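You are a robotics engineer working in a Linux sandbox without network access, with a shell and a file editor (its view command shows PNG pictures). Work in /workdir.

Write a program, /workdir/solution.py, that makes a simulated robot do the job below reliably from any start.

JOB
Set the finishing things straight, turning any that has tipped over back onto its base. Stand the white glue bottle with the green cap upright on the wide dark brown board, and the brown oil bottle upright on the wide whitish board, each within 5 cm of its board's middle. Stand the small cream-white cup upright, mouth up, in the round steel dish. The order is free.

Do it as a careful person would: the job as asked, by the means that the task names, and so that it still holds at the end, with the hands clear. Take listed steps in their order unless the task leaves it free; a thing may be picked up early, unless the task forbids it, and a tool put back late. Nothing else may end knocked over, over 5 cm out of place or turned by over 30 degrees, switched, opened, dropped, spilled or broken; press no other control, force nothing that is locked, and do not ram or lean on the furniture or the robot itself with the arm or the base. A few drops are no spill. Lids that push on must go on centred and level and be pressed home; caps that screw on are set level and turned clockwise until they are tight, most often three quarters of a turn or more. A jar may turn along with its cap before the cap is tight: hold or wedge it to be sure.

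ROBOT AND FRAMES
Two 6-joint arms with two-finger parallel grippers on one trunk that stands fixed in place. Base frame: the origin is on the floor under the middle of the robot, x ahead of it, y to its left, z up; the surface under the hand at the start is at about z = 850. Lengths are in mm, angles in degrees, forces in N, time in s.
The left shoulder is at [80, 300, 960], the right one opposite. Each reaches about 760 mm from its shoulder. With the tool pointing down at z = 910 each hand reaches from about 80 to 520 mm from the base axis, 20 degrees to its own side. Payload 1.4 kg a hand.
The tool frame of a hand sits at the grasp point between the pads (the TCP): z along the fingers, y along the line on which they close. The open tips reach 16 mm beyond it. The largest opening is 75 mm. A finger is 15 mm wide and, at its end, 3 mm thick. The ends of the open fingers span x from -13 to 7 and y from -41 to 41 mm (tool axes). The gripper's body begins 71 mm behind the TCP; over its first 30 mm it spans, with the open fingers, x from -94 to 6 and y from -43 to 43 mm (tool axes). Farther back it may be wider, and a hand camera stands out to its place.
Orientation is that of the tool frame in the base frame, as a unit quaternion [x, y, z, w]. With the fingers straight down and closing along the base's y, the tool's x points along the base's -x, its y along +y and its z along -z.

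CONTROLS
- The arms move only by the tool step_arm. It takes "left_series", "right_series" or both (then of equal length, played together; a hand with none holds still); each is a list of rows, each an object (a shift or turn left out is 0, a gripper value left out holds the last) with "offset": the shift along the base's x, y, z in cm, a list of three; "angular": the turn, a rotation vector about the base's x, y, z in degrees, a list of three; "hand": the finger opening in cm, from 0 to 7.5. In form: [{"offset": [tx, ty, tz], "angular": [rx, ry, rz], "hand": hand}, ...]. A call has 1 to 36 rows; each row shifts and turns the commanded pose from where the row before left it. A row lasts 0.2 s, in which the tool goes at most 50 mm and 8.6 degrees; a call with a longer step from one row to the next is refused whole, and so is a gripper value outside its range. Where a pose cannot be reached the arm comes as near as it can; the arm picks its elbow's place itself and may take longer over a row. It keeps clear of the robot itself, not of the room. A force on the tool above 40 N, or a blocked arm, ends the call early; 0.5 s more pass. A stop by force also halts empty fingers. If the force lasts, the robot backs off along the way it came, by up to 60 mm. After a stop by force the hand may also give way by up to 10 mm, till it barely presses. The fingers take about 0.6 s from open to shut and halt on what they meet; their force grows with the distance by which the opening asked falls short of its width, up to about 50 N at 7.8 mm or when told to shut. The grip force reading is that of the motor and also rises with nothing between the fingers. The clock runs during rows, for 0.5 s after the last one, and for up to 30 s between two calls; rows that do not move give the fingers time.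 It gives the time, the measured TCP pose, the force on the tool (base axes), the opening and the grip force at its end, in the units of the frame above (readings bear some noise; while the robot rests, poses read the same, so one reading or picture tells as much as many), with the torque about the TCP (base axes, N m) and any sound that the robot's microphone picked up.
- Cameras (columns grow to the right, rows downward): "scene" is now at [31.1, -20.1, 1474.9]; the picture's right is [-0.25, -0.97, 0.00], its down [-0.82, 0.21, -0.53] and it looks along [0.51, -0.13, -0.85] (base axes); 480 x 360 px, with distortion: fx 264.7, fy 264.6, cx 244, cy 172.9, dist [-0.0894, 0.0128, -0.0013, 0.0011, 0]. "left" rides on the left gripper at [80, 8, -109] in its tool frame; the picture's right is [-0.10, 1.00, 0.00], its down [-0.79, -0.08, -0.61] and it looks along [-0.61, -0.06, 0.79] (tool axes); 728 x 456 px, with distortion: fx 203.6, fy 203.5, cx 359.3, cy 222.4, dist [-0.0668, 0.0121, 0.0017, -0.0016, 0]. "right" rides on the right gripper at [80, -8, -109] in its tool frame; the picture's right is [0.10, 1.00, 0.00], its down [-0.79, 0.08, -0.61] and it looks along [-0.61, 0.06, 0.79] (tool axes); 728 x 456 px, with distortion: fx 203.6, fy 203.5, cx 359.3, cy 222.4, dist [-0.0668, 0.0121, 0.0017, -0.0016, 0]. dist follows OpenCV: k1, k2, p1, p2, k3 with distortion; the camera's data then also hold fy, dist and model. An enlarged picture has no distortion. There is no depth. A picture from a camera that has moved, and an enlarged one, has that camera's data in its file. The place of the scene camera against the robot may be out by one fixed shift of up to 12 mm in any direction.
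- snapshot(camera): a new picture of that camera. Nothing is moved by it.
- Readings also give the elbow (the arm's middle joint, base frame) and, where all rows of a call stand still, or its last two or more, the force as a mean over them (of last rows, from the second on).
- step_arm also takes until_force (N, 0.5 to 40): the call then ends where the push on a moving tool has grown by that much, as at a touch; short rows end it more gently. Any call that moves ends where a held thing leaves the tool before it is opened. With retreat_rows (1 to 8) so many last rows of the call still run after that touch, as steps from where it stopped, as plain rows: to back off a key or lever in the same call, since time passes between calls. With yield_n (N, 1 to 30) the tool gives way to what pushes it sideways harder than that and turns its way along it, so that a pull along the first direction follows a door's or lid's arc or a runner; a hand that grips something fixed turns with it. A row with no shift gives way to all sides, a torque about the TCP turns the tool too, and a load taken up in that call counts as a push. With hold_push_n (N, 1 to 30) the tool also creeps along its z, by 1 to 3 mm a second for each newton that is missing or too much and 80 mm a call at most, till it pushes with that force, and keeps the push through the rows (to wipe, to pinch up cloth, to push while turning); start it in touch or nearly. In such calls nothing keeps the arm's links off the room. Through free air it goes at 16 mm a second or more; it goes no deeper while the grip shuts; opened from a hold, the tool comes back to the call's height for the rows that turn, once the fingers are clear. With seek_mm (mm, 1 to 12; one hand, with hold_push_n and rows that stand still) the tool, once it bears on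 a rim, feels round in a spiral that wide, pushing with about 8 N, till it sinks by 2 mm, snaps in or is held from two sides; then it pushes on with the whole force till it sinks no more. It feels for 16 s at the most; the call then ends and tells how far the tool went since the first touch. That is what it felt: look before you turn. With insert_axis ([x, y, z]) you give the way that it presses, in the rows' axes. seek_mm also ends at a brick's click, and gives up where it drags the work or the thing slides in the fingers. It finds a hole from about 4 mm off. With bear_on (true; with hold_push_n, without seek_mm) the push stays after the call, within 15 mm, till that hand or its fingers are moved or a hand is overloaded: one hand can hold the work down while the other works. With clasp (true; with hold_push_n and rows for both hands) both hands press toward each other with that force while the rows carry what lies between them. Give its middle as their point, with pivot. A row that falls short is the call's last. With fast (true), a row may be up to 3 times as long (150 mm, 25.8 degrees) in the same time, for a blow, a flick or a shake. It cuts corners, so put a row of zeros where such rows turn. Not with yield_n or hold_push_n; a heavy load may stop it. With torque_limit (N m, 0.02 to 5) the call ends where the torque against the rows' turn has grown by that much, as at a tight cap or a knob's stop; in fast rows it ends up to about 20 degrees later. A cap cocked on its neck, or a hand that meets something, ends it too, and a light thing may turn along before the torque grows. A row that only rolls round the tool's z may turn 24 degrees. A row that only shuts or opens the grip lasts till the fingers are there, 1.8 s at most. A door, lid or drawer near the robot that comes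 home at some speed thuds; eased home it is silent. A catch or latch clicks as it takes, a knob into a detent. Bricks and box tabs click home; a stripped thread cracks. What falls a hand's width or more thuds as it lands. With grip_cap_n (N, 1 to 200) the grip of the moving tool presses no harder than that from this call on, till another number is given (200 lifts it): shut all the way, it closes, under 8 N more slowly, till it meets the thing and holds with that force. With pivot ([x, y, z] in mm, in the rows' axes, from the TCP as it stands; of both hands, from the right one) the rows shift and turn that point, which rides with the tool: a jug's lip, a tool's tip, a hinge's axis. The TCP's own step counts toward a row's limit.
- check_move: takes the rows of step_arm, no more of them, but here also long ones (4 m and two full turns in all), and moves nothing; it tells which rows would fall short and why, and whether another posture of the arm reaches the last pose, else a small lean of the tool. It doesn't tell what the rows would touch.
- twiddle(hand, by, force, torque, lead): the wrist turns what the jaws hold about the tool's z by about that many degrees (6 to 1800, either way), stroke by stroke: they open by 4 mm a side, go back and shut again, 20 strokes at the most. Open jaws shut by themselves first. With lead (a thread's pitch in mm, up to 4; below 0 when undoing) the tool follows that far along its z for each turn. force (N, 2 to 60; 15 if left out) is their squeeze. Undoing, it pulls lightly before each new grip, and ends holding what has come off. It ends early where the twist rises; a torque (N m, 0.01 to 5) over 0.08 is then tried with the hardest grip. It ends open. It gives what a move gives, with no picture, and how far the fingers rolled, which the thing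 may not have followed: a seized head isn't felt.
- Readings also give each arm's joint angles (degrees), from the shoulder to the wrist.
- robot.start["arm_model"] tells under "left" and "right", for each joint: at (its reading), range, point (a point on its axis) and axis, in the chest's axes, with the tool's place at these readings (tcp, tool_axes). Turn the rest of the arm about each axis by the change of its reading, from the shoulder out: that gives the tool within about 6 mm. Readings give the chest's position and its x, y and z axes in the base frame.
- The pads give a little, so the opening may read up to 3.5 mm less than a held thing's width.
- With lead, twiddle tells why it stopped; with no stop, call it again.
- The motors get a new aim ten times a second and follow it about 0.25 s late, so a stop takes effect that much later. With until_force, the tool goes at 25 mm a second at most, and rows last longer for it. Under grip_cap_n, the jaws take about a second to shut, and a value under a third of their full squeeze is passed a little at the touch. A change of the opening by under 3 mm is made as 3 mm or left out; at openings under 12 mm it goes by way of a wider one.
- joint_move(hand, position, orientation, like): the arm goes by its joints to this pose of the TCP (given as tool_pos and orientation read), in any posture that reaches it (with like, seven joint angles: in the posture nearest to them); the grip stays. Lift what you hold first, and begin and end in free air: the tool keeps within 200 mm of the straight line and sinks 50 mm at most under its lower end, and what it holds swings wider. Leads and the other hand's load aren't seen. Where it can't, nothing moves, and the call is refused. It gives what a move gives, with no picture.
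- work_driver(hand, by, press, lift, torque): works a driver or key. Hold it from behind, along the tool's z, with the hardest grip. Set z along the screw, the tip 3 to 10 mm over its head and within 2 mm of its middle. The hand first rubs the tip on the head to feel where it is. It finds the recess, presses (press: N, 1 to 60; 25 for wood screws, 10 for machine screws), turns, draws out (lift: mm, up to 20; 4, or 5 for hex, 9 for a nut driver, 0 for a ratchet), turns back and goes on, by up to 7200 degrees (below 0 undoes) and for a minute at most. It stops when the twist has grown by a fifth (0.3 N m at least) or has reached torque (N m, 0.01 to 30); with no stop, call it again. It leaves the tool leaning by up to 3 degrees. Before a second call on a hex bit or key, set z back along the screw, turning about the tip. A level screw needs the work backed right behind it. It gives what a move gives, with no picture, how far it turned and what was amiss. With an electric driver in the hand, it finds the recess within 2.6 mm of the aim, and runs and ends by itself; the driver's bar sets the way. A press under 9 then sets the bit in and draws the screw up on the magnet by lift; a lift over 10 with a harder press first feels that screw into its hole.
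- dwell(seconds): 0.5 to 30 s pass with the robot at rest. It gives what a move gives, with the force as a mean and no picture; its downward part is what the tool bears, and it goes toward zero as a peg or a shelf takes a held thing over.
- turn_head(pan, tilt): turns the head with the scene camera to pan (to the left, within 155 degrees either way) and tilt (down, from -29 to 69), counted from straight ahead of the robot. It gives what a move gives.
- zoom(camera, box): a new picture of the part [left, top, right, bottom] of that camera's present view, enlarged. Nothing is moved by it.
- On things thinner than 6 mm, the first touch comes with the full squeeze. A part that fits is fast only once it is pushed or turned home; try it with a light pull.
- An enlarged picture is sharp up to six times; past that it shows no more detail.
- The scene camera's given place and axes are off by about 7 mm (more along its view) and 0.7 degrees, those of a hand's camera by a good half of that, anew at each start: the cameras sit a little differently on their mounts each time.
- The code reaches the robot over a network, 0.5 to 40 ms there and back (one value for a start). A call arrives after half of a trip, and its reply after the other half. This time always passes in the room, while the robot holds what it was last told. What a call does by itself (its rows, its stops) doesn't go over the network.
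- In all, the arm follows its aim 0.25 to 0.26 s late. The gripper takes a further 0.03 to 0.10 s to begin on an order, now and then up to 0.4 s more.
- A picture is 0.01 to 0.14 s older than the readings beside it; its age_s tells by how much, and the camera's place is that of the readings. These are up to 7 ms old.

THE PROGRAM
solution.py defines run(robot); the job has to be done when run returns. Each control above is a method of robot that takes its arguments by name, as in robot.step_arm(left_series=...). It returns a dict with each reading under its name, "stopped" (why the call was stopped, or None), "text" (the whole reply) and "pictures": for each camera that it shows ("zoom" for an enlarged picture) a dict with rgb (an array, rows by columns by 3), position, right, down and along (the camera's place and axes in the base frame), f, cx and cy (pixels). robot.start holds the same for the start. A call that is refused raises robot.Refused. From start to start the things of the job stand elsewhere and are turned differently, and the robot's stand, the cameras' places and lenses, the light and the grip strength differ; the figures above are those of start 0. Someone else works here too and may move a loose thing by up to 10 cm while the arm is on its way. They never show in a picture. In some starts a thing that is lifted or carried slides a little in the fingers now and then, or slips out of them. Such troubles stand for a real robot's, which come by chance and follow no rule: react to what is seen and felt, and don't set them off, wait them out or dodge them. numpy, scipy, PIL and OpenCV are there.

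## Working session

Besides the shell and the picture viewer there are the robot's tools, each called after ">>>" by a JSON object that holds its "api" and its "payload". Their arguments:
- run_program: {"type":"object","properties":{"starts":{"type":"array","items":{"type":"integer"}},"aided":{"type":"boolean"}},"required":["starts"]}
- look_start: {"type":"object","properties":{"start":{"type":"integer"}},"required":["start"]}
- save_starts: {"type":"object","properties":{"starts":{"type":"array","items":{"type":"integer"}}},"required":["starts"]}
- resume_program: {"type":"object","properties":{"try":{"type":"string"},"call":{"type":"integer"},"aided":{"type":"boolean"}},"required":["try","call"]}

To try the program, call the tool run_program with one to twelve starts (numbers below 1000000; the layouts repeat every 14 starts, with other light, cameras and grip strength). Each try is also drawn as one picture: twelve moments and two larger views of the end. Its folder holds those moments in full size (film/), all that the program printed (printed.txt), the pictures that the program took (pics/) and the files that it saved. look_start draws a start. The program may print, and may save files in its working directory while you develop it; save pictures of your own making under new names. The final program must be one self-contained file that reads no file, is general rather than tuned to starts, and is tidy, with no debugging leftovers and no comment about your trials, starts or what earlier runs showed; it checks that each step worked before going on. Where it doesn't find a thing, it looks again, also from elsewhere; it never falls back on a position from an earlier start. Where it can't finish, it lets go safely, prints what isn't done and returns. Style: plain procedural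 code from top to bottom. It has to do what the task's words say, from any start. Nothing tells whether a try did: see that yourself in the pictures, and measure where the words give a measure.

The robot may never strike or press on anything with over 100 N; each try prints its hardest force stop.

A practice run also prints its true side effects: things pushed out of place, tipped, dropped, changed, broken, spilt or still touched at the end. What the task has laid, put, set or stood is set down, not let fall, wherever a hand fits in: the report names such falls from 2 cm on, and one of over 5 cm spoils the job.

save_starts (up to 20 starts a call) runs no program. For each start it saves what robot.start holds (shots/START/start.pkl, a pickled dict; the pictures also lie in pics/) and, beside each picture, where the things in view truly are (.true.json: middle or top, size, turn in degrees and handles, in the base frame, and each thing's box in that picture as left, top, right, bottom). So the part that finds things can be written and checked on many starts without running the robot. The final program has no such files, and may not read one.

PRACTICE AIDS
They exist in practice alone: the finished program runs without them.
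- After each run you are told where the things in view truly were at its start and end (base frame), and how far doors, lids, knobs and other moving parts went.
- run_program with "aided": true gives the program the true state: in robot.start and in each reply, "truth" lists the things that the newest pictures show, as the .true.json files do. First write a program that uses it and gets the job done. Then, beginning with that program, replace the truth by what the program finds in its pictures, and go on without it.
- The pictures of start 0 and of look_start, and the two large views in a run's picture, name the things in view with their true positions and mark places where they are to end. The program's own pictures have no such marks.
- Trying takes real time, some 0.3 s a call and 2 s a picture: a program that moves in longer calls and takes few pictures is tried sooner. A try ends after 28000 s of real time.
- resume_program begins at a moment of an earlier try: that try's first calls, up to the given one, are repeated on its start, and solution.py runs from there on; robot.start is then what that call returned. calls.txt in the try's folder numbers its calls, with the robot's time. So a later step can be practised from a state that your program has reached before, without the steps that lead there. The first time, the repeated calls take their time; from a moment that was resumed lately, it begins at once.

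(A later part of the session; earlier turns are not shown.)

```bash
cd /workdir; cat src/a_shapes* src/b_seeing*
```

```text
"""Stand the glue bottle, the oil bottle and the cup on their places.

Things are found by fitting their shapes to the head camera's pictures, and are measured again by
the hand camera before they are gripped and while they are held. Grips and paths are chosen for
reach and clearance. After every move the bench is looked over afresh, until all three stand right.

Lengths are in mm and angles in degrees. A pose is a pair (position, rotation matrix); a thing's pose
has its origin in the middle of its base and its z along its axis. A step that fails raises RuntimeError.
"""
from itertools import groupby

import cv2
import numpy as np
from scipy.ndimage import gaussian_filter
from scipy.spatial import cKDTree
from scipy.spatial.transform import Rotation

BENCH = 850.0
UP = np.array([0.0, 0.0, 1.0])
SIDE = {"right": 1, "left": -1}
RANDOM = np.random.default_rng(0)
RIG = {}  # the robot, its latest readings, and what has been learnt about its arms and cameras
JOBS = {"oil bottle": "pale board", "glue bottle": "dark board", "cup": "steel dish"}
SUPPORTS = {"dark board": (120, 55, 22), "pale board": (120, 55, 20), "steel dish": (55, 55, 14)}  # half sizes, top


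# ---------------------------------------------------------------- geometry

def unit(v):
    return v / np.maximum(np.linalg.norm(v, axis=-1, keepdims=True), 1e-9)


def turn(axis, degrees):
    """Rotation matrices about axis 0, 1 or 2, for one angle or an array of them."""
    vectors = np.multiply.outer(degrees, np.eye(3)[axis])
    return Rotation.from_rotvec(vectors.reshape(-1, 3), degrees=True).as_matrix().reshape(vectors.shape + (3,))


def spin(vector):
    return Rotation.from_rotvec(vector, degrees=True).as_matrix()


def carry(pose, points):
    """Points of a frame, given in the frame in which that frame has this pose (or these poses)."""
    return points @ np.swapaxes(pose[1], -1, -2) + pose[0][..., None, :]


def compose(a, b):
    return a[0] + (a[1] @ b[0][..., None])[..., 0], a[1] @ b[1]


def invert(pose):
    back = np.swapaxes(pose[1], -1, -2)
    return -(back @ pose[0][..., None])[..., 0], back


def pick(poses, index):
    return poses[0][index], poses[1][index]


def shifted(pose, shift):
    return pose[0] + shift, pose[1]


def twist(start, end):
    """The rotation vectors that lead from one rotation matrix to another."""
    return Rotation.from_matrix(end @ np.swapaxes(start, -1, -2)).as_rotvec(degrees=True)


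def length(v):
    return np.linalg.norm(v, axis=-1)


def angle(a, b):
    return np.degrees(np.arccos(np.clip((a * b).sum(-1), -1, 1)))


# ---------------------------------------------------------------- shapes

def turned(*profile):
    """Rings of a round part, from (height, radius, paint of the band that ends there)."""
    around = np.radians(np.arange(0, 360, 10))
    return [(np.stack([r * np.cos(around), r * np.sin(around), 0 * around + h], 1), paint)
            for h, r, paint in profile]


def squared(*profile):
    """Rings of a square-cut part, from (height, length, width, paint)."""
    corners = np.array([[1, 1, 0], [-1, 1, 0], [-1, -1, 0], [1, -1, 0]]) / 2
    return [(corners * [length, width, 0] + h * UP, paint) for h, length, width, paint in profile]


def solid(*parts):
    """Triangles, painted surface points and edge points of a body made of stacks of rings."""
    triangles, paints, edges = [], [], []
    for part in parts:
        here = np.array([ring for ring, _ in part])
        beside = np.roll(here, -1, 1)
        normals = unit(np.cross(beside[1:] - here[:-1], here[1:] - beside[:-1]))
        for i, j in np.ndindex(normals.shape[:2]):
            a, b, c, d = here[i, j], beside[i, j], beside[i + 1, j], here[i + 1, j]
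            triangles += [(a, b, c), (a, c, d)]
            paints += [part[i + 1][1]] * 2
            lines = [(a, b, normals[i - 1, j], part[i][1] != part[i + 1][1])] if i else []
            if abs(d[2] - a[2]) > 2:
                lines.append((a, d, normals[i, j - 1], False))
            for start, end, other, painted in lines:
                count = max(1, round(np.linalg.norm(end - start) / 5))
                marked = painted or other @ normals[i, j] < 0.6
                edges += [(start + (k + 0.5) / count * (end - start), unit(end - start), normals[i, j], other, marked)
                          for k in range(count)]
    triangles = np.array(triangles)
    faces = np.cross(triangles[:, 1] - triangles[:, 0], triangles[:, 2] - triangles[:, 0])
    areas = np.cumsum(np.linalg.norm(faces, axis=1) / 2)
    picks = RANDOM.permutation(np.searchsorted(areas, np.arange(10, areas[-1], 20)))
    skin = (RANDOM.dirichlet([1, 1, 1], len(picks))[:, :, None] * triangles[picks]).sum(1)
    return {"triangles": triangles, "edges": [np.array(column) for column in zip(*edges)], "skin": skin,
            "normals": unit(faces[picks]), "paints": np.array(paints)[picks],
            "middle": UP * triangles[..., 2].max() / 2}


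SHAPES = {
    "glue bottle": solid(turned(
        (0, 0, "white"), (0, 26, "white"), (4, 30, "white"), (34, 30, "white"), (102.5, 30, "mint"),
        (111, 28.7, "white"), (142.5, 13, "white"), (150, 12.5, "white"), (150, 14.3, "green"),
        (171.5, 14.3, "green"), (171.5, 0, "green"))),
    "oil bottle": solid(turned(
        (0, 0, "amber"), (0, 28, "amber"), (4, 32, "amber"), (37.5, 32, "amber"), (115.5, 32, "paper"),
        (122, 31, "amber"), (158, 14, "amber"), (171.5, 12, "amber"), (171.5, 15.7, "cocoa"),
        (191.5, 15.7, "cocoa"), (191.5, 0, "cocoa"))),
    "cup": solid(turned((0, 0, "cream"), (0, 36, "cream"), (46, 44.8, "shade"), (3, 33, "cream"), (3, 0, "cream"))),
    "steel dish": solid(turned((11, 0, "wood"), (11, 63, "wood"), (42, 74.5, "wood"), (14, 62, "steel"), (14, 0, "steel"))),
    "dark board": solid(squared((0, 0, 0, "walnut"), (0, 240, 110, "walnut"), (22, 240, 110, "walnut"), (22, 0, 0, "walnut"))),
    "pale board": solid(squared((0, 0, 0, "wood"), (0, 240, 110, "wood"), (20, 240, 110, "wood"), (20, 0, 0, "ash"))),
    "tape roll": solid(turned(
        (0, 38, "black"), (0, 57.5, "black"), (48, 57.5, "black"), (48, 41, "black"), (48, 38, "wood"), (0, 38, "wood"))),
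    "tape measure": solid(squared(
        (0, 0, 0, "navy"), (0, 70, 32, "navy"), (30, 70, 32, "navy"), (44, 65, 32, "navy"), (55, 52, 32, "navy"),
        (63, 30, 30, "navy"), (65, 10, 30, "navy"), (65, 0, 0, "navy"))),
    "stamp": solid(
        squared((0, 0, 0, "print"), (0, 62, 28, "print"), (16, 62, 28, "print"), (16, 0, 0, "beech")),
        turned((16, 9.5, "beech"), (36, 6, "beech"), (58, 9.5, "beech"), (61, 13.5, "beech"), (71, 13.5, "beech"),
               (75, 10.5, "beech"), (78, 5, "beech"), (78, 0, "beech"))),
}


def finger(side, opening):
    """Rings of one finger in the tool frame."""
    rings = []
    for z, back, front, thickness in ((-60, -57, 7, 24.5), (-51, -50, 7, 23), (-14, -25, 7, 6), (5, -12, 6.5, 4),
                                      (14, -1.5, 6.5, 3), (15, 3, 5, 1)):
        low, high = sorted([side * opening / 2, side * (opening / 2 + thickness)])
        rings.append((np.array([[front, high, z], [back, high, z], [back, low, z], [front, low, z]], float), "black"))
    return rings


# ---------------------------------------------------------------- pictures

# Log brightness, log red/green and log green/blue against the bench top, and their spreads.
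PAINTS = {
    "green": ((-0.24, -0.22, -0.06), (0.25, 0.14, 0.06)),
    "white": ((0.29, -0.13, -0.14), (0.18, 0.035, 0.045)),
    "mint": ((0.21, -0.25, -0.07), (0.18, 0.055, 0.04)),
    "amber": ((-0.80, 0.16, 0.10), (0.37, 0.12, 0.13)),
    "cocoa": ((-0.78, 0.04, 0.00), (0.20, 0.04, 0.045)),
    "paper": ((0.12, -0.06, -0.03), (0.18, 0.03, 0.03)),
    "cream": ((0.10, -0.07, -0.06), (0.19, 0.025, 0.03)),
    "shade": ((-0.20, -0.07, -0.06), (0.30, 0.03, 0.035)),
    "wood": ((-0.25, 0.01, 0.02), (0.20, 0.035, 0.035)),
    "steel": ((-0.61, -0.08, -0.10), (0.28, 0.05, 0.05)),
    "black": ((-0.80, -0.08, -0.11), (0.30, 0.045, 0.055)),
    "navy": ((-0.70, -0.12, -0.21), (0.22, 0.08, 0.14)),
    "walnut": ((-0.32, 0.11, 0.02), (0.15, 0.03, 0.035)),
    "ash": ((0.15, -0.06, -0.08), (0.11, 0.02, 0.02)),
    "print": ((-0.27, -0.02, -0.03), (0.17, 0.025, 0.025)),
    "beech": ((0.08, -0.01, -0.01), (0.17, 0.035, 0.03)),
}


def lattice(xs, ys):
    return np.array([[x, y, BENCH] for x in xs for y in ys], float)


def project(picture, points):
    local = (points - picture["position"]) @ np.transpose([picture["right"], picture["down"], picture["along"]])
    depth = np.maximum(local[..., 2], 1)
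    x, y = local[..., 0] / depth, local[..., 1] / depth
    if "dist" in picture:
        k1, k2, p1, p2, _ = picture["dist"]
        r2 = x * x + y * y
        gain = 1 + k1 * r2 + k2 * r2 * r2
        x, y = x * gain + 2 * p1 * x * y + p2 * (r2 + 2 * x * x), y * gain + 2 * p2 * x * y + p1 * (r2 + 2 * y * y)
    pixels = [picture["cx"] + picture["f"] * x, picture["cy"] + picture.get("fy", picture["f"]) * y]
    return np.clip(np.stack(pixels, -1), -5000, 5000)


def placed(camera, pose):
    """A camera or picture that is given in a frame, given in the frame in which that frame has this pose."""
    axes = {axis: pose[1] @ camera[axis] for axis in ("right", "down", "along")}
    return dict(camera, position=pose[0] + pose[1] @ camera["position"], **axes)


def sample(image, pixels):
    """The image's values at a list or table of pixels; zero outside it."""
    table = np.atleast_2d(pixels[..., 0], pixels[..., 1])
    values = cv2.remap(image, table[0].astype(np.float32), table[1].astype(np.float32), cv2.INTER_LINEAR)
    return values.reshape(pixels.shape[:-1] + image.shape[2:])


def ground_range(picture, points):
    return np.linalg.norm((points - picture["position"])[..., :2], axis=-1)


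def cover(picture, points, distance):
    """Note that whatever lies farther off than this is hidden within the outline of these points."""
    patch = np.zeros(picture["clear"].shape, np.uint8)
    cv2.fillConvexPoly(patch, cv2.convexHull(project(picture, points).astype(np.int32)), 1)
    patch = cv2.dilate(patch, np.ones((5, 5), np.uint8)) > 0
    picture["clear"][patch] = np.minimum(picture["clear"][patch], distance)


def in_view(picture, points, pixels):
    return ground_range(picture, points) < sample(picture["clear"], pixels)


def prepare(picture):
    """Add log colours to a picture, and a map of how far each pixel has a clear view."""
    logs = np.log(cv2.GaussianBlur(picture["rgb"].astype(np.float32), (0, 0), 0.8) + 25)
    picture["tones"] = np.dstack([logs[..., 1], logs[..., 0] - logs[..., 1], logs[..., 1] - logs[..., 2]])
    picture["clear"] = np.pad(np.full(np.subtract(logs.shape[:2], 8), 2000, np.float32), 4)
    return picture


def weigh_paints(picture):
    """Add a map for each paint: from 1 where a pixel speaks for that paint to -1 where against it."""
    bench = lattice(range(380, 800, 8), range(-500, 500, 8))
    pixels = project(picture, bench)
    tones = picture["tones"] - np.median(sample(picture["tones"], pixels)[in_view(picture, bench, pixels)], 0)
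    size = np.array([0.1, 0.02, 0.02])
    bins = tuple(np.clip(np.round(tones / size) + 24, 0, 47).astype(int).transpose(2, 0, 1))
    counts = np.zeros((48, 48, 48))
    np.add.at(counts, bins, picture["clear"] > 0)
    common = (gaussian_filter(counts, 1) / counts.sum() / size.prod() + 0.5)[bins]
    picture["votes"] = {}
    for paint, (mean, spread) in PAINTS.items():
        density = 0.075 / np.prod(spread) * (1 + (((tones - mean) / spread) ** 2).sum(-1) / 4) ** -3.5
        picture["votes"][paint] = ((density - common) / (density + common)).astype(np.float32)


def likeness(picture, name, poses, count):
    """For each pose, how well the colours there suit the thing and differ from those round it."""
    shape = SHAPES[name]
    skin, normals, paints = (shape[key][:count] for key in ("skin", "normals", "paints"))
    points = carry(poses, skin)
    weights = np.maximum((unit(picture["position"] - points) * (normals @ np.swapaxes(poses[1], -1, -2))).sum(-1), 0)
    pixels = project(picture, points)
    around = project(picture, carry(poses, skin + 0.35 * (skin - shape["middle"])))
    seen = weights * in_view(picture, points, pixels)
    score = 0
    for paint in set(paints):
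        votes, own = picture["votes"][paint], paints == paint
        score += ((sample(votes, pixels[:, own]) - 0.5 * sample(votes, around[:, own])) * seen[:, own]).sum(1)
    return score / (0.5 * seen.sum(1) + 0.5 * weights.sum(1) + 1e-9)


def outline(picture, shape, pose):
    """Points and directions of the edges that a shape in this pose shows to the camera."""
    points, directions, one_side, other_side, marked = shape["edges"]
    eye = (picture["position"] - pose[0]) @ pose[1]
    rays = points - eye
    one, other = (rays * one_side).sum(1) < 0, (rays * other_side).sum(1) < 0
    shown = np.flatnonzero((one != other) | (one & marked))
    a, b, c = (shape["triangles"] - eye).transpose(1, 0, 2)
    normals = np.cross(b - a, c - a)
    depths = (normals * a).sum(1)
    a, b, c, normals, depths = (v[depths < -1e-6] for v in (a, b, c, normals, depths))
    rays = rays[shown] - 3 * unit(rays[shown])
    behind = (rays @ np.cross(a, b).T < 0) & (rays @ np.cross(b, c).T < 0) & (rays @ np.cross(c, a).T < 0)
    shown = shown[~(behind & (rays @ normals.T < depths)).any(1)]
    return carry(pose, points[shown]), directions[shown] @ pose[1].T


def nearby_edges(picture, points, directions, blur):
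    """For each outline point: the way across the outline, the pixels to the picture's edge, and its weight."""
    pixels = project(picture, points)
    along = unit(project(picture, points + 0.1 * directions) - pixels)
    across = along[:, ::-1] * [-1, 1]
    steps = np.arange(-np.ceil(3 * blur) - 1, np.ceil(3 * blur) + 1.1, 0.5)
    probes = pixels[:, None] + steps[:, None] * across[:, None]
    tones = (sample(picture["tones"], probes + along[:, None]) + sample(picture["tones"], probes - along[:, None])) / 2
    change = np.linalg.norm((tones[:, 4:] - tones[:, :-4]) * [1, 3, 3], axis=2)
    peaks = (change[:, 1:-1] >= change[:, 2:]) & (change[:, 1:-1] > change[:, :-2])
    change, steps = change[:, 1:-1], steps[3:-3]
    weights = peaks * change ** 2 / (change ** 2 + 0.15 ** 2) * np.exp(-steps ** 2 / (2 * blur ** 2))
    weights *= in_view(picture, points[:, None], probes[:, 3:-3])
    return across, (weights * steps).sum(1) / (weights.sum(1) + 1e-9), weights.max(1)


def fit(picture, shape, guess, shifts, turns, blurs):
    """Draw a shape's outline onto the picture's edges; gives the pose and how much of the outline they bear out.

    The pose is free to shift by about shifts (mm) and to turn by about turns (degrees) along the base's axes.
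    """
    middle = carry(guess, shape["middle"][None])[0]
    stiffness = 1 / np.square(np.concatenate([np.ones(3) * shifts, np.ones(3) * turns]))
    change, pose = np.zeros(6), guess
    for blur in blurs:
        points, directions = outline(picture, shape, pose)
        pixels = project(picture, points)
        seen = in_view(picture, points, pixels)
        if seen.sum() < 8:
            return guess, 0.0
        across, gaps, weights = nearby_edges(picture, points[seen], directions[seen], blur)
        arms = np.radians(points[seen] - middle - change[:3])
        moves = list(np.eye(3)) + [np.cross(axis, arms) for axis in np.eye(3)]
        slopes = np.array([((project(picture, points[seen] + move) - pixels[seen]) * across).sum(1) for move in moves])
        pull = slopes * weights / (4 * blur ** 2)
        change += np.linalg.solve(pull @ slopes.T + np.diag(stiffness), pull @ gaps - stiffness * change)
        rotation = spin(change[3:])
        pose = middle + change[:3] + rotation @ (guess[0] - middle), rotation @ guess[1]
    return pose, weights.sum() / max(seen.sum(), 0.5 * len(seen))
```

```bash
cd /workdir; cat src/c_arm* src/d_finding*
```

```text
# ---------------------------------------------------------------- the arms

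LOWEST = np.array([-120, -88, 22, -88, -88, -118])
HIGHEST = np.array([120, 118, 175, 88, 88, 118])
UPPER_ARM, FOREARM, WRIST_LINK, ELBOW_BEND = 264.0, 252.2, 74.0, 13.76
WRIST_TO_TOOL = np.array([44.0, 0.0, 166.3])


def arm_root(hand):
    return np.array([60.0, -300.0 * SIDE[hand], 960.0]) + RIG["root errors"][hand]


def forward(hand, joints):
    """The tool's pose, and the places of shoulder, elbow and both wrist joints, at these joint angles."""
    yaw, shoulder, elbow, pitch, swing, roll = np.moveaxis(joints + RIG["joint errors"][hand], -1, 0)
    plane = turn(2, yaw)
    places = [arm_root(hand) + 20 * plane[..., 0]]
    slopes = shoulder, shoulder + elbow - ELBOW_BEND, shoulder + elbow + pitch
    for slope, link in zip(slopes, (UPPER_ARM, FOREARM, WRIST_LINK)):
        places.append(places[-1] + link * (plane @ turn(1, slope))[..., 2])
    rotation = plane @ turn(1, slopes[2]) @ turn(0, swing) @ turn(2, roll)
    return (places[-1] + rotation @ WRIST_TO_TOOL, rotation), np.stack(places, -2)


def inverse(hand, pose):
    """The joint angles for tool poses; for a pose beyond reach, those that come nearest to it."""
    wrist = pose[0] - pose[1] @ WRIST_TO_TOOL - arm_root(hand)
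    yaw = np.arctan2(wrist[..., 1], wrist[..., 0])
    local = turn(2, -np.degrees(yaw)) @ pose[1]
    slope = np.arctan2(local[..., 0, 2], local[..., 2, 2]) % (2 * np.pi)
    swing = -np.arcsin(np.clip(local[..., 1, 2], -1, 1))
    roll = np.arctan2(local[..., 1, 0], local[..., 1, 1])
    out = length(wrist[..., :2]) - 20 - WRIST_LINK * np.sin(slope)
    up = wrist[..., 2] - WRIST_LINK * np.cos(slope)
    cosine = (out ** 2 + up ** 2 - UPPER_ARM ** 2 - FOREARM ** 2) / (2 * UPPER_ARM * FOREARM)
    bend = np.arccos(np.clip(cosine, -1, np.cos(np.radians(LOWEST[2] - ELBOW_BEND))))
    shoulder = np.arctan2(out, up) - np.arctan2(FOREARM * np.sin(bend), UPPER_ARM + FOREARM * np.cos(bend))
    elbow = bend + np.radians(ELBOW_BEND)
    return np.degrees(np.stack([yaw, shoulder, elbow, slope - shoulder - elbow, swing, roll], -1)) - RIG["joint errors"][hand]


def slack(joints):
    """How far the joints are from their limits."""
    return np.minimum(joints - LOWEST, HIGHEST - joints).min(-1)


def hand_balls(opening):
    """Balls (x, y, z, radius) in the tool frame on the fingers, before their pads, and in the gripper and wrist."""
    rings = np.array([ring for ring, _ in finger(1, opening)])
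    levels = (13, 8, 3, -3, -9, -15, -21, -28, -36, -45, -54)
    front, back = (np.transpose([np.interp(levels, rings[:, 0, 2], line) for line in rings[:, corner].T]) for corner in (0, 1))
    fingers = [(x, side * y, z, 3) for x, y, z in np.vstack([front, back, (front + back)[6::2] / 2]) for side in (1, -1)]
    pads = [(-3, side * (opening / 2 - 4), z, 5) for z in (9, 1, -7) for side in (1, -1)]
    body = [(x, y, -90, 21) for x in (-13, -44, -75) for y in (-32, 0, 32)]
    return np.array(fingers + pads + body + [(80, 0, -115, 28), (38, 0, -125, 25), (-44, 0, -130, 44), (-44, 0, -166, 44)])


def arm_balls(hand, joints, balls):
    """Centres and radii, in the base frame, of these balls on the tool and of the balls that fill the arm."""
    pose, places = forward(hand, joints)
    shares = np.linspace(0, 1, 5)[:, None]
    links = [places[..., i, None, :] * (1 - shares) + places[..., i + 1, None, :] * shares for i in (0, 1)]
    return np.concatenate([carry(pose, balls[:, :3])] + links, -2), np.append(balls[:, 3], [48] * 10)


def reading(hand, name):
    return np.array(RIG["readings"][f"{hand}_{name}"], float)


def joints_of(hand):
    """The joint angles as the motors have them."""
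    read = reading(hand, "tool_pos"), Rotation.from_quat(reading(hand, "orientation")).as_matrix()
    return inverse(hand, shifted(read, RIG["root errors"][hand])) + RIG["joint errors"][hand]


def tool_pose(hand):
    return forward(hand, joints_of(hand))[0]


def play(hand, rows):
    for first in range(0, len(rows), 36):
        try:
            RIG["readings"] = RIG["robot"].step_arm(**{f"{hand}_series": rows[first:first + 36]})
        except RIG["robot"].Refused as refusal:
            raise RuntimeError(f"a move of the {hand} arm was refused: {refusal}")
        if RIG["readings"]["stopped"]:
            RIG["aims"][hand] = joints_of(hand)
            raise RuntimeError(f"the {hand} arm was stopped: {RIG['readings']['stopped']}")


def steer(hand, aims, pace):
    """Lead the motors' aim along these joint angles at about pace mm a row, easing in and out."""
    aims = np.vstack([RIG["aims"][hand], np.clip(aims, LOWEST, HIGHEST)])
    (places, rotations), _ = forward(hand, aims)
    efforts = np.maximum(length(np.diff(places, axis=0)), 5 * length(twist(rotations[:-1], rotations[1:])))
    progress = np.append(0, np.cumsum(efforts / pace + 1e-6))
    marks = progress[-1] * (1 - np.cos(np.linspace(0, np.pi, int(progress[-1]) + 3))) / 2
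    rows = np.transpose([np.interp(marks, progress, joint) for joint in aims.T])
    (places, rotations), _ = forward(hand, rows - RIG["joint errors"][hand])
    steps = zip(np.diff(places, axis=0) / 10, twist(rotations[:-1], rotations[1:]))
    RIG["aims"][hand] = aims[-1]
    play(hand, [{"offset": shift.tolist(), "angular": turning.tolist()} for shift, turning in steps] + [{}])


def follow(hand, path, pace=18):
    """Run along a finely divided path of joint angles, keeping the lead that the soft joints need over it."""
    catching_up = np.linspace(0, path[0] - joints_of(hand), len(path))
    steer(hand, RIG["aims"][hand] + path - path[0] + catching_up, pace)


def glide(hand, target, pace=8):
    """Move the tool in a straight line from where it is read to the target.

    A loaded arm that sticks for a moment is reported as blocked; that only cuts this move short.
    """
    start, shares = tool_pose(hand), np.linspace(0, 1, 12)[:, None]
    line = start[0] + shares * (target[0] - start[0]), spin(shares * twist(start[1], target[1])) @ start[1]
    try:
        follow(hand, inverse(hand, line), pace)
    except RuntimeError as trouble:
        if "blocked" not in str(trouble):
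            raise


def reach(hand, target, within=1.5, tries=5):
    """Glide to the target, and work off what the soft joints leave of that move."""
    for _ in range(tries):
        if length(target[0] - tool_pose(hand)[0]) > within or length(twist(target[1], tool_pose(hand)[1])) > within:
            glide(hand, target)


def relax(hand):
    """Let the arm neither push nor pull."""
    steer(hand, np.linspace(RIG["aims"][hand], joints_of(hand), 5), 5)


def set_fingers(hand, opening):
    """Move the fingers gently to this opening."""
    now = reading(hand, "opening")
    widths = np.linspace(now, opening, int(abs(opening - now) / 10) + 2)[1:]
    play(hand, [{"hand": float(width / 10)} for width in widths] + [{}] * 2)


def gripping(hand):
    return reading(hand, "grasp_force") > 8 and reading(hand, "opening") > 2


# ---------------------------------------------------------------- finding things with the head camera

SEARCH_ORDER = {  # nearer things first, each with the least score that counts as found
    "oil bottle": 0.78, "glue bottle": 0.95, "pale board": 0.95, "cup": 0.95, "steel dish": 0.68, "dark board": 0.95,
    "tape roll": 0.85, "tape measure": 0.8, "stamp": 0.58}
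WORK_AREA = lattice(range(280, 850, 10), range(-560, 561, 10))


def middle_of(name, pose):
    return pose[0] + pose[1] @ SHAPES[name]["middle"]


def tilt_of(pose):
    return angle(pose[1][:, 2], UP)


def best_of(results):
    """The best of these (score, pose) pairs."""
    return max(results, key=lambda result: result[0], default=(0, None))


def attitudes(name):
    """The ways in which a thing may rest."""
    upright = [np.eye(3)]
    if name in ("glue bottle", "oil bottle"):
        return upright + list(turn(2, np.arange(0, 360, 15)) @ turn(1, 90))
    if name == "cup":
        leaning = [turn(2, np.arange(0, 360, 30)) @ turn(1, tilt) for tilt in (25, 48, 79)]
        return upright + list(np.concatenate(leaning)) + [turn(1, 180)]
    if name in ("steel dish", "tape roll"):
        return upright
    return list(turn(2, np.arange(0, 180, 12)))


def rested(things, name, middles, rotation):
    """Poses of a thing, so turned, that rests on the bench, a board or the dish with its middle over these points."""
    floors = np.full(len(middles), BENCH)
    for support, (half_length, half_width, top) in SUPPORTS.items():
        if support in things and name in JOBS:
            local = np.abs((middles - things[support][0]) @ things[support][1])
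            floors[(local[:, 0] < half_length) & (local[:, 1] < half_width)] = BENCH + top
    places = middles - rotation @ SHAPES[name]["middle"]
    places[:, 2] = floors - min((SHAPES[name]["triangles"] @ rotation[2]).min(), 0)
    return places, np.broadcast_to(rotation, (len(places), 3, 3))


def head_view(points):
    """An enlarged picture from the head camera that holds these points, with the arms masked out."""
    whole = RIG["head"]
    pixels = project(dict(whole, position=whole["position"] + RIG["head shift"]), points)
    size = np.array(whole["rgb"].shape[1::-1])
    half = max((np.ptp(pixels, axis=0) / 2 / size).max(), 0.085) * size
    middle = np.clip((pixels.min(0) + pixels.max(0)) / 2, np.minimum(half, size / 2), np.maximum(size - half, size / 2))
    box = np.concatenate([np.maximum(middle - half, 0), np.minimum(middle + half, size)])
    picture = prepare(dict(RIG["robot"].zoom(camera="scene", box=box.tolist())["pictures"]["zoom"]))
    picture["position"] = picture["position"] + RIG["head shift"]
    around = np.outer(np.cos(np.arange(13) / 2), picture["right"]) + np.outer(np.sin(np.arange(13) / 2), picture["down"])
    for hand in SIDE:
        for centre, radius in zip(*arm_balls(hand, joints_of(hand), hand_balls(reading(hand, "opening")))):
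            if (centre - picture["position"]) @ picture["along"] > 2 * radius:
                cover(picture, centre + (1.15 * radius + 8) * around, 0)
    return picture


def close_view(things, name, pose):
    """An enlarged picture of one thing, with what stands before it masked out."""
    picture = head_view(carry(pose, SHAPES[name]["skin"] + 25 * SHAPES[name]["normals"]))
    return masked(picture, things, name)


def masked(picture, things, name):
    """The picture without the other things; for the cup also without the pale board, whose corners resemble it."""
    picture = dict(picture, clear=picture["clear"].copy())
    for other, pose in things.items():
        if (other != name and other not in SUPPORTS) or (name, other) == ("cup", "pale board"):
            points = carry(pose, SHAPES[other]["edges"][0])
            cover(picture, points, np.percentile(ground_range(picture, points), 10))
    return picture


def fit_at_rest(picture, things, name, pose, blurs):
    """Fit a thing to a picture, sliding it along the line of sight until it rests on what is under it."""
    for stage in np.array_split(blurs, 2):
        lean = 12 if name == "cup" and 5 < tilt_of(pose) < 170 else 0.3
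        ray = middle_of(name, pose) - picture["position"]
        rise = rested(things, name, middle_of(name, pose)[None], pose[1])[0][0, 2] - pose[0][2]
        pose = shifted(pose, ray * rise / ray[2])
        pose, edges = fit(picture, SHAPES[name], pose, (20, 20, 0.3), (lean, lean, 15), stage)
    return pose, edges


def candidates(picture, things, name, spots):
    """Poses over these spots that suit the picture, best first, each with its score from edges and colours."""
    guesses = []
    for rotation in attitudes(name):
        poses = rested(things, name, spots, rotation)
        poses = pick(poses, np.argsort(-likeness(picture, name, poses, 30))[:300])
        scores = likeness(picture, name, poses, 200)
        guesses += [(scores[i], pick(poses, i)) for i in np.argsort(-scores)[:100]]
    tried, results = np.empty((0, 9)), []
    for _, guess in sorted(guesses, key=lambda guess: -guess[0]):
        mark = np.concatenate([middle_of(name, guess) / 18, guess[1][:, 2] / 0.3, guess[1][:, 0] / 0.3])
        if len(tried) < (30 if name in JOBS or name in SUPPORTS else 120) and (length(tried - mark) > 1).all():
            tried = np.vstack([tried, mark])
            pose, edges = fit_at_rest(picture, things, name, guess, (4, 3, 2, 1.5, 1, 1))
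            results.append((edges + likeness(picture, name, pick(pose, None), 300)[0], pose))
    return sorted(results, key=lambda result: -result[0])


def measure(picture, things, name, guesses):
    """The best fit of a thing in a close view, from these guesses, with its score from edges and colours.

    The cup's rim looks the same when it leans the other way about the line of sight, so that is tried too.
    The attitude that it is known to have had is given the benefit of the doubt.
    """
    close = close_view(things, name, guesses[0])

    def refit(guess, blurs=(12, 8, 6, 4, 3, 2, 1.5, 1.5)):
        pose, edges = fit_at_rest(close, things, name, guess, blurs)
        return (4 * edges + 2 * likeness(picture, name, pick(pose, None), 300)[0]) / 3, pose

    results = [refit(guess) for guess in guesses]
    if name == "cup":
        middle, half = middle_of(name, guesses[0]), SHAPES[name]["middle"]
        results += [refit((middle - rotation @ half, rotation)) for rotation in attitudes(name)]
        for hop in range(40):
            place, rotation = best_of(results)[1]
            mouth = place + rotation @ (2 * half)
            rotation = spin(5 * RANDOM.normal(size=3)) @ spin(hop % 2 * 180 * unit(mouth - close["position"])) @ rotation
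            results.append(refit((mouth - rotation @ (2 * half), rotation), (5, 4, 3, 2, 1.5, 1.5)))
        if name in things:
            results.append(refit(things[name]))
            results = [(score + 0.12 * (angle(pose[1][:, 2], things[name][1][:, 2]) < 8), pose) for score, pose in results]
    return best_of(results)


def locate(view, things, name):
    """Bring one thing's pose up to date: keep it, find it anew, or strike it out if it is plainly gone."""
    picture, spots, least = masked(view, things, name), WORK_AREA, SEARCH_ORDER[name]
    if name in things:
        place = middle_of(name, things[name])
        points, _ = outline(picture, SHAPES[name], things[name])
        shown = in_view(picture, points, project(picture, points)).mean()
        pose, edges = fit_at_rest(picture, things, name, things[name], (2, 1.5, 1, 1))
        score = edges + likeness(picture, name, pick(pose, None), 300)[0]
        in_place = length(middle_of(name, pose) - place) < 5 and edges > 0.35 and score > least * (0.5 + 0.5 * shown)
        if in_place or shown < 0.3:
            return
        spots, least = spots[length((spots - place)[:, :2]) < 130], 0.85 * least
    found, results = candidates(picture, things, name, spots), []
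    bar = max(least - 0.2, found[0][0] - 0.25)
    while found and found[0][0] > bar and len(results) < 3:
        near = [length(middle_of(name, pose) - middle_of(name, found[0][1])) < 45 for _, pose in found]
        results.append(measure(picture, things, name, [pose for (_, pose), close in zip(found, near) if close][:5]))
        found = [entry for entry, close in zip(found, near) if not close]
    score, pose = best_of(results)
    if score > least:
        things[name] = pose
    elif name in things and shown > 0.8:
        del things[name]


def aim_head(pan, tilt):
    RIG["readings"] = RIG["robot"].turn_head(pan=pan, tilt=tilt)
    RIG["head"] = RIG["robot"].snapshot(camera="scene")["pictures"]["scene"]


def wide_view():
    view = head_view(np.array([[x, y, z] for x in (330, 800) for y in (-480, 480) for z in (BENCH, BENCH + 100)]))
    weigh_paints(view)
    return view


def look_over(things, names):
    """Bring the poses of these things up to date."""
    view = wide_view()
    for name in names:
        locate(view, things, name)


def survey(things):
    """Look the bench over, and again with the head turned elsewhere while a thing is missing."""
    look_over(things, SEARCH_ORDER)
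    for pan, tilt in ((-25, 54), (25, 54), (0, 66), (0, 38)):
        missing = [name for name in SEARCH_ORDER if name not in things]
        if missing:
            aim_head(pan, tilt)
            look_over(things, missing)
            aim_head(0, 50)


def gauge_head_height():
    """Correct the head camera's height by the known size of the boards."""
    view, rises = wide_view(), []
    for name in ("dark board", "pale board"):
        guesses = [pose for _, pose in candidates(view, {}, name, WORK_AREA)[:8]]
        close = close_view({}, name, guesses[0])
        fits = [fit(close, SHAPES[name], shifted(guess, slide * unit(guess[0] - close["position"])),
                    (30, 30, 15), (0.3, 0.3, 5), (10, 8, 6, 4, 3, 2, 1.5, 1.5)) for guess in guesses for slide in (-20, 0, 20)]
        pose, edges = max(fits, key=lambda result: result[1])
        if edges > 0.45:
            rises.append(BENCH - pose[0][2])
    RIG["head shift"] = UP * np.mean(rises or [0])


def find_front_edge():
    """How far ahead the bench top begins: nearer than that, the picture turns darker."""
    view, xs = wide_view(), np.arange(500, 150, -4)
    tones = sample(view["tones"], project(view, lattice(xs, range(-400, 401, 20))))
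    brightness = np.median(tones[:, 0].reshape(len(xs), -1), 1)
    return xs[np.argmax(brightness < brightness[:10].mean() - 0.15)]


# ---------------------------------------------------------------- measuring with a hand camera

def gauge_hand_camera(hand):
    """Find where a hand's camera sits on its tool by the outline of the fingers."""
    picture = prepare(dict(RIG["robot"].snapshot(camera=hand)["pictures"][hand]))
    fingers = solid(*(finger(side, reading(hand, "opening")) for side in (1, -1)))
    tool = tool_pose(hand)
    fits = [fit(picture, fingers, shifted(tool, 5 * tool[1] @ np.subtract(step, 1)), 4, 0.4, (3, 2, 1.5, 1, 1))
            for step in np.ndindex(3, 3, 3)]
    pose, score = max(fits, key=lambda result: result[1])
    camera = {key: picture[key] for key in ("position", "right", "down", "along")}
    RIG["mounts"][hand] = placed(camera, invert(pose if score > 0.35 else tool))


def hand_view(hand):
    """A picture from a hand's camera, placed in the tool frame, with the gripper masked out."""
    picture = prepare(dict(RIG["robot"].snapshot(camera=hand)["pictures"][hand], **RIG["mounts"][hand]))
    for side in (1, -1):
        cover(picture, np.concatenate([ring for ring, _ in finger(side, reading(hand, "opening"))]), 0)
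    cover(picture, np.array([[x, y, z] for x in (-94, 7) for y in (-62, 62) for z in (-58, -100)], float), 0)
    return picture


def sight(picture, name, expected, shifts, turns, tries):
    """A thing's pose in a hand's picture, within about these shifts and turns of the expected one, and its score.

    Half of the tries start round the expected pose, the others round the best one so far.
    """
    shape, best, most = SHAPES[name], expected, -np.inf
    for number in range(tries):
        around, spread = (expected, 2.6 * number / tries) if number < tries / 2 else (best, 0.5)
        middle = middle_of(name, around)
        middle = middle + (spread * RANDOM.normal(size=3) + RANDOM.normal() * unit(middle - picture["position"])) * shifts
        rotation = spin(spread * RANDOM.normal(size=3) * turns) @ around[1]
        guess = middle - rotation @ shape["middle"], rotation
        pose, score = fit(picture, shape, guess, shifts, turns, (8, 6, 4, 3, 2, 1.5, 1.2, 1.2))
        tipping = unit(np.cross(expected[1][:, 2], pose[1][:, 2])) * angle(expected[1][:, 2], pose[1][:, 2])
        shift = middle_of(name, pose) - middle_of(name, expected)
        score -= 0.008 * (length(shift / shifts) ** 2 + length(tipping / turns) ** 2)
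        if score > most:
            best, most = (pose[0], spin(tipping) @ expected[1]), score
    return best, most


def sight_bench(hand, things):
    """The tool's true pose, by where its camera sees the things on the bench, and the score of that fit.

    The guesses are errors of the wrist's joints that leave the tool's place at the arm's home as it is read.
    """
    joints, tool, home = joints_of(hand), tool_pose(hand), RIG["homes"][hand]
    picture = placed(hand_view(hand), tool)
    weigh_paints(picture)
    steps = np.arange(-12, 12.1, 1.5)
    errors = np.array([[0, 0, 0, pitch, swing, roll] for pitch in steps for swing in steps for roll in steps[::2]])
    guesses = shifted(forward(hand, joints + errors)[0], forward(hand, home)[0][0] - forward(hand, home + errors)[0][0])
    moves = compose(tool, invert(guesses))
    colours = sum(likeness(picture, name, compose(moves, pose), 60) for name, pose in things.items())
    points, directions = np.concatenate([outline(picture, SHAPES[name], pose) for name, pose in things.items()], 1)
    facing = picture["position"] - points
    drawing = {"edges": (points, directions, facing, facing, np.ones(len(points), bool)),
               "triangles": np.empty((0, 3, 3)), "middle": picture["position"]}
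    fits = [fit(picture, drawing, pick(moves, i), 8, 2, (5, 4, 3, 2, 1.5, 1.2, 1.2)) for i in np.argsort(-colours)[:16]]
    move, score = max(fits, key=lambda result: result[1])
    return compose(invert(move), tool), score
```

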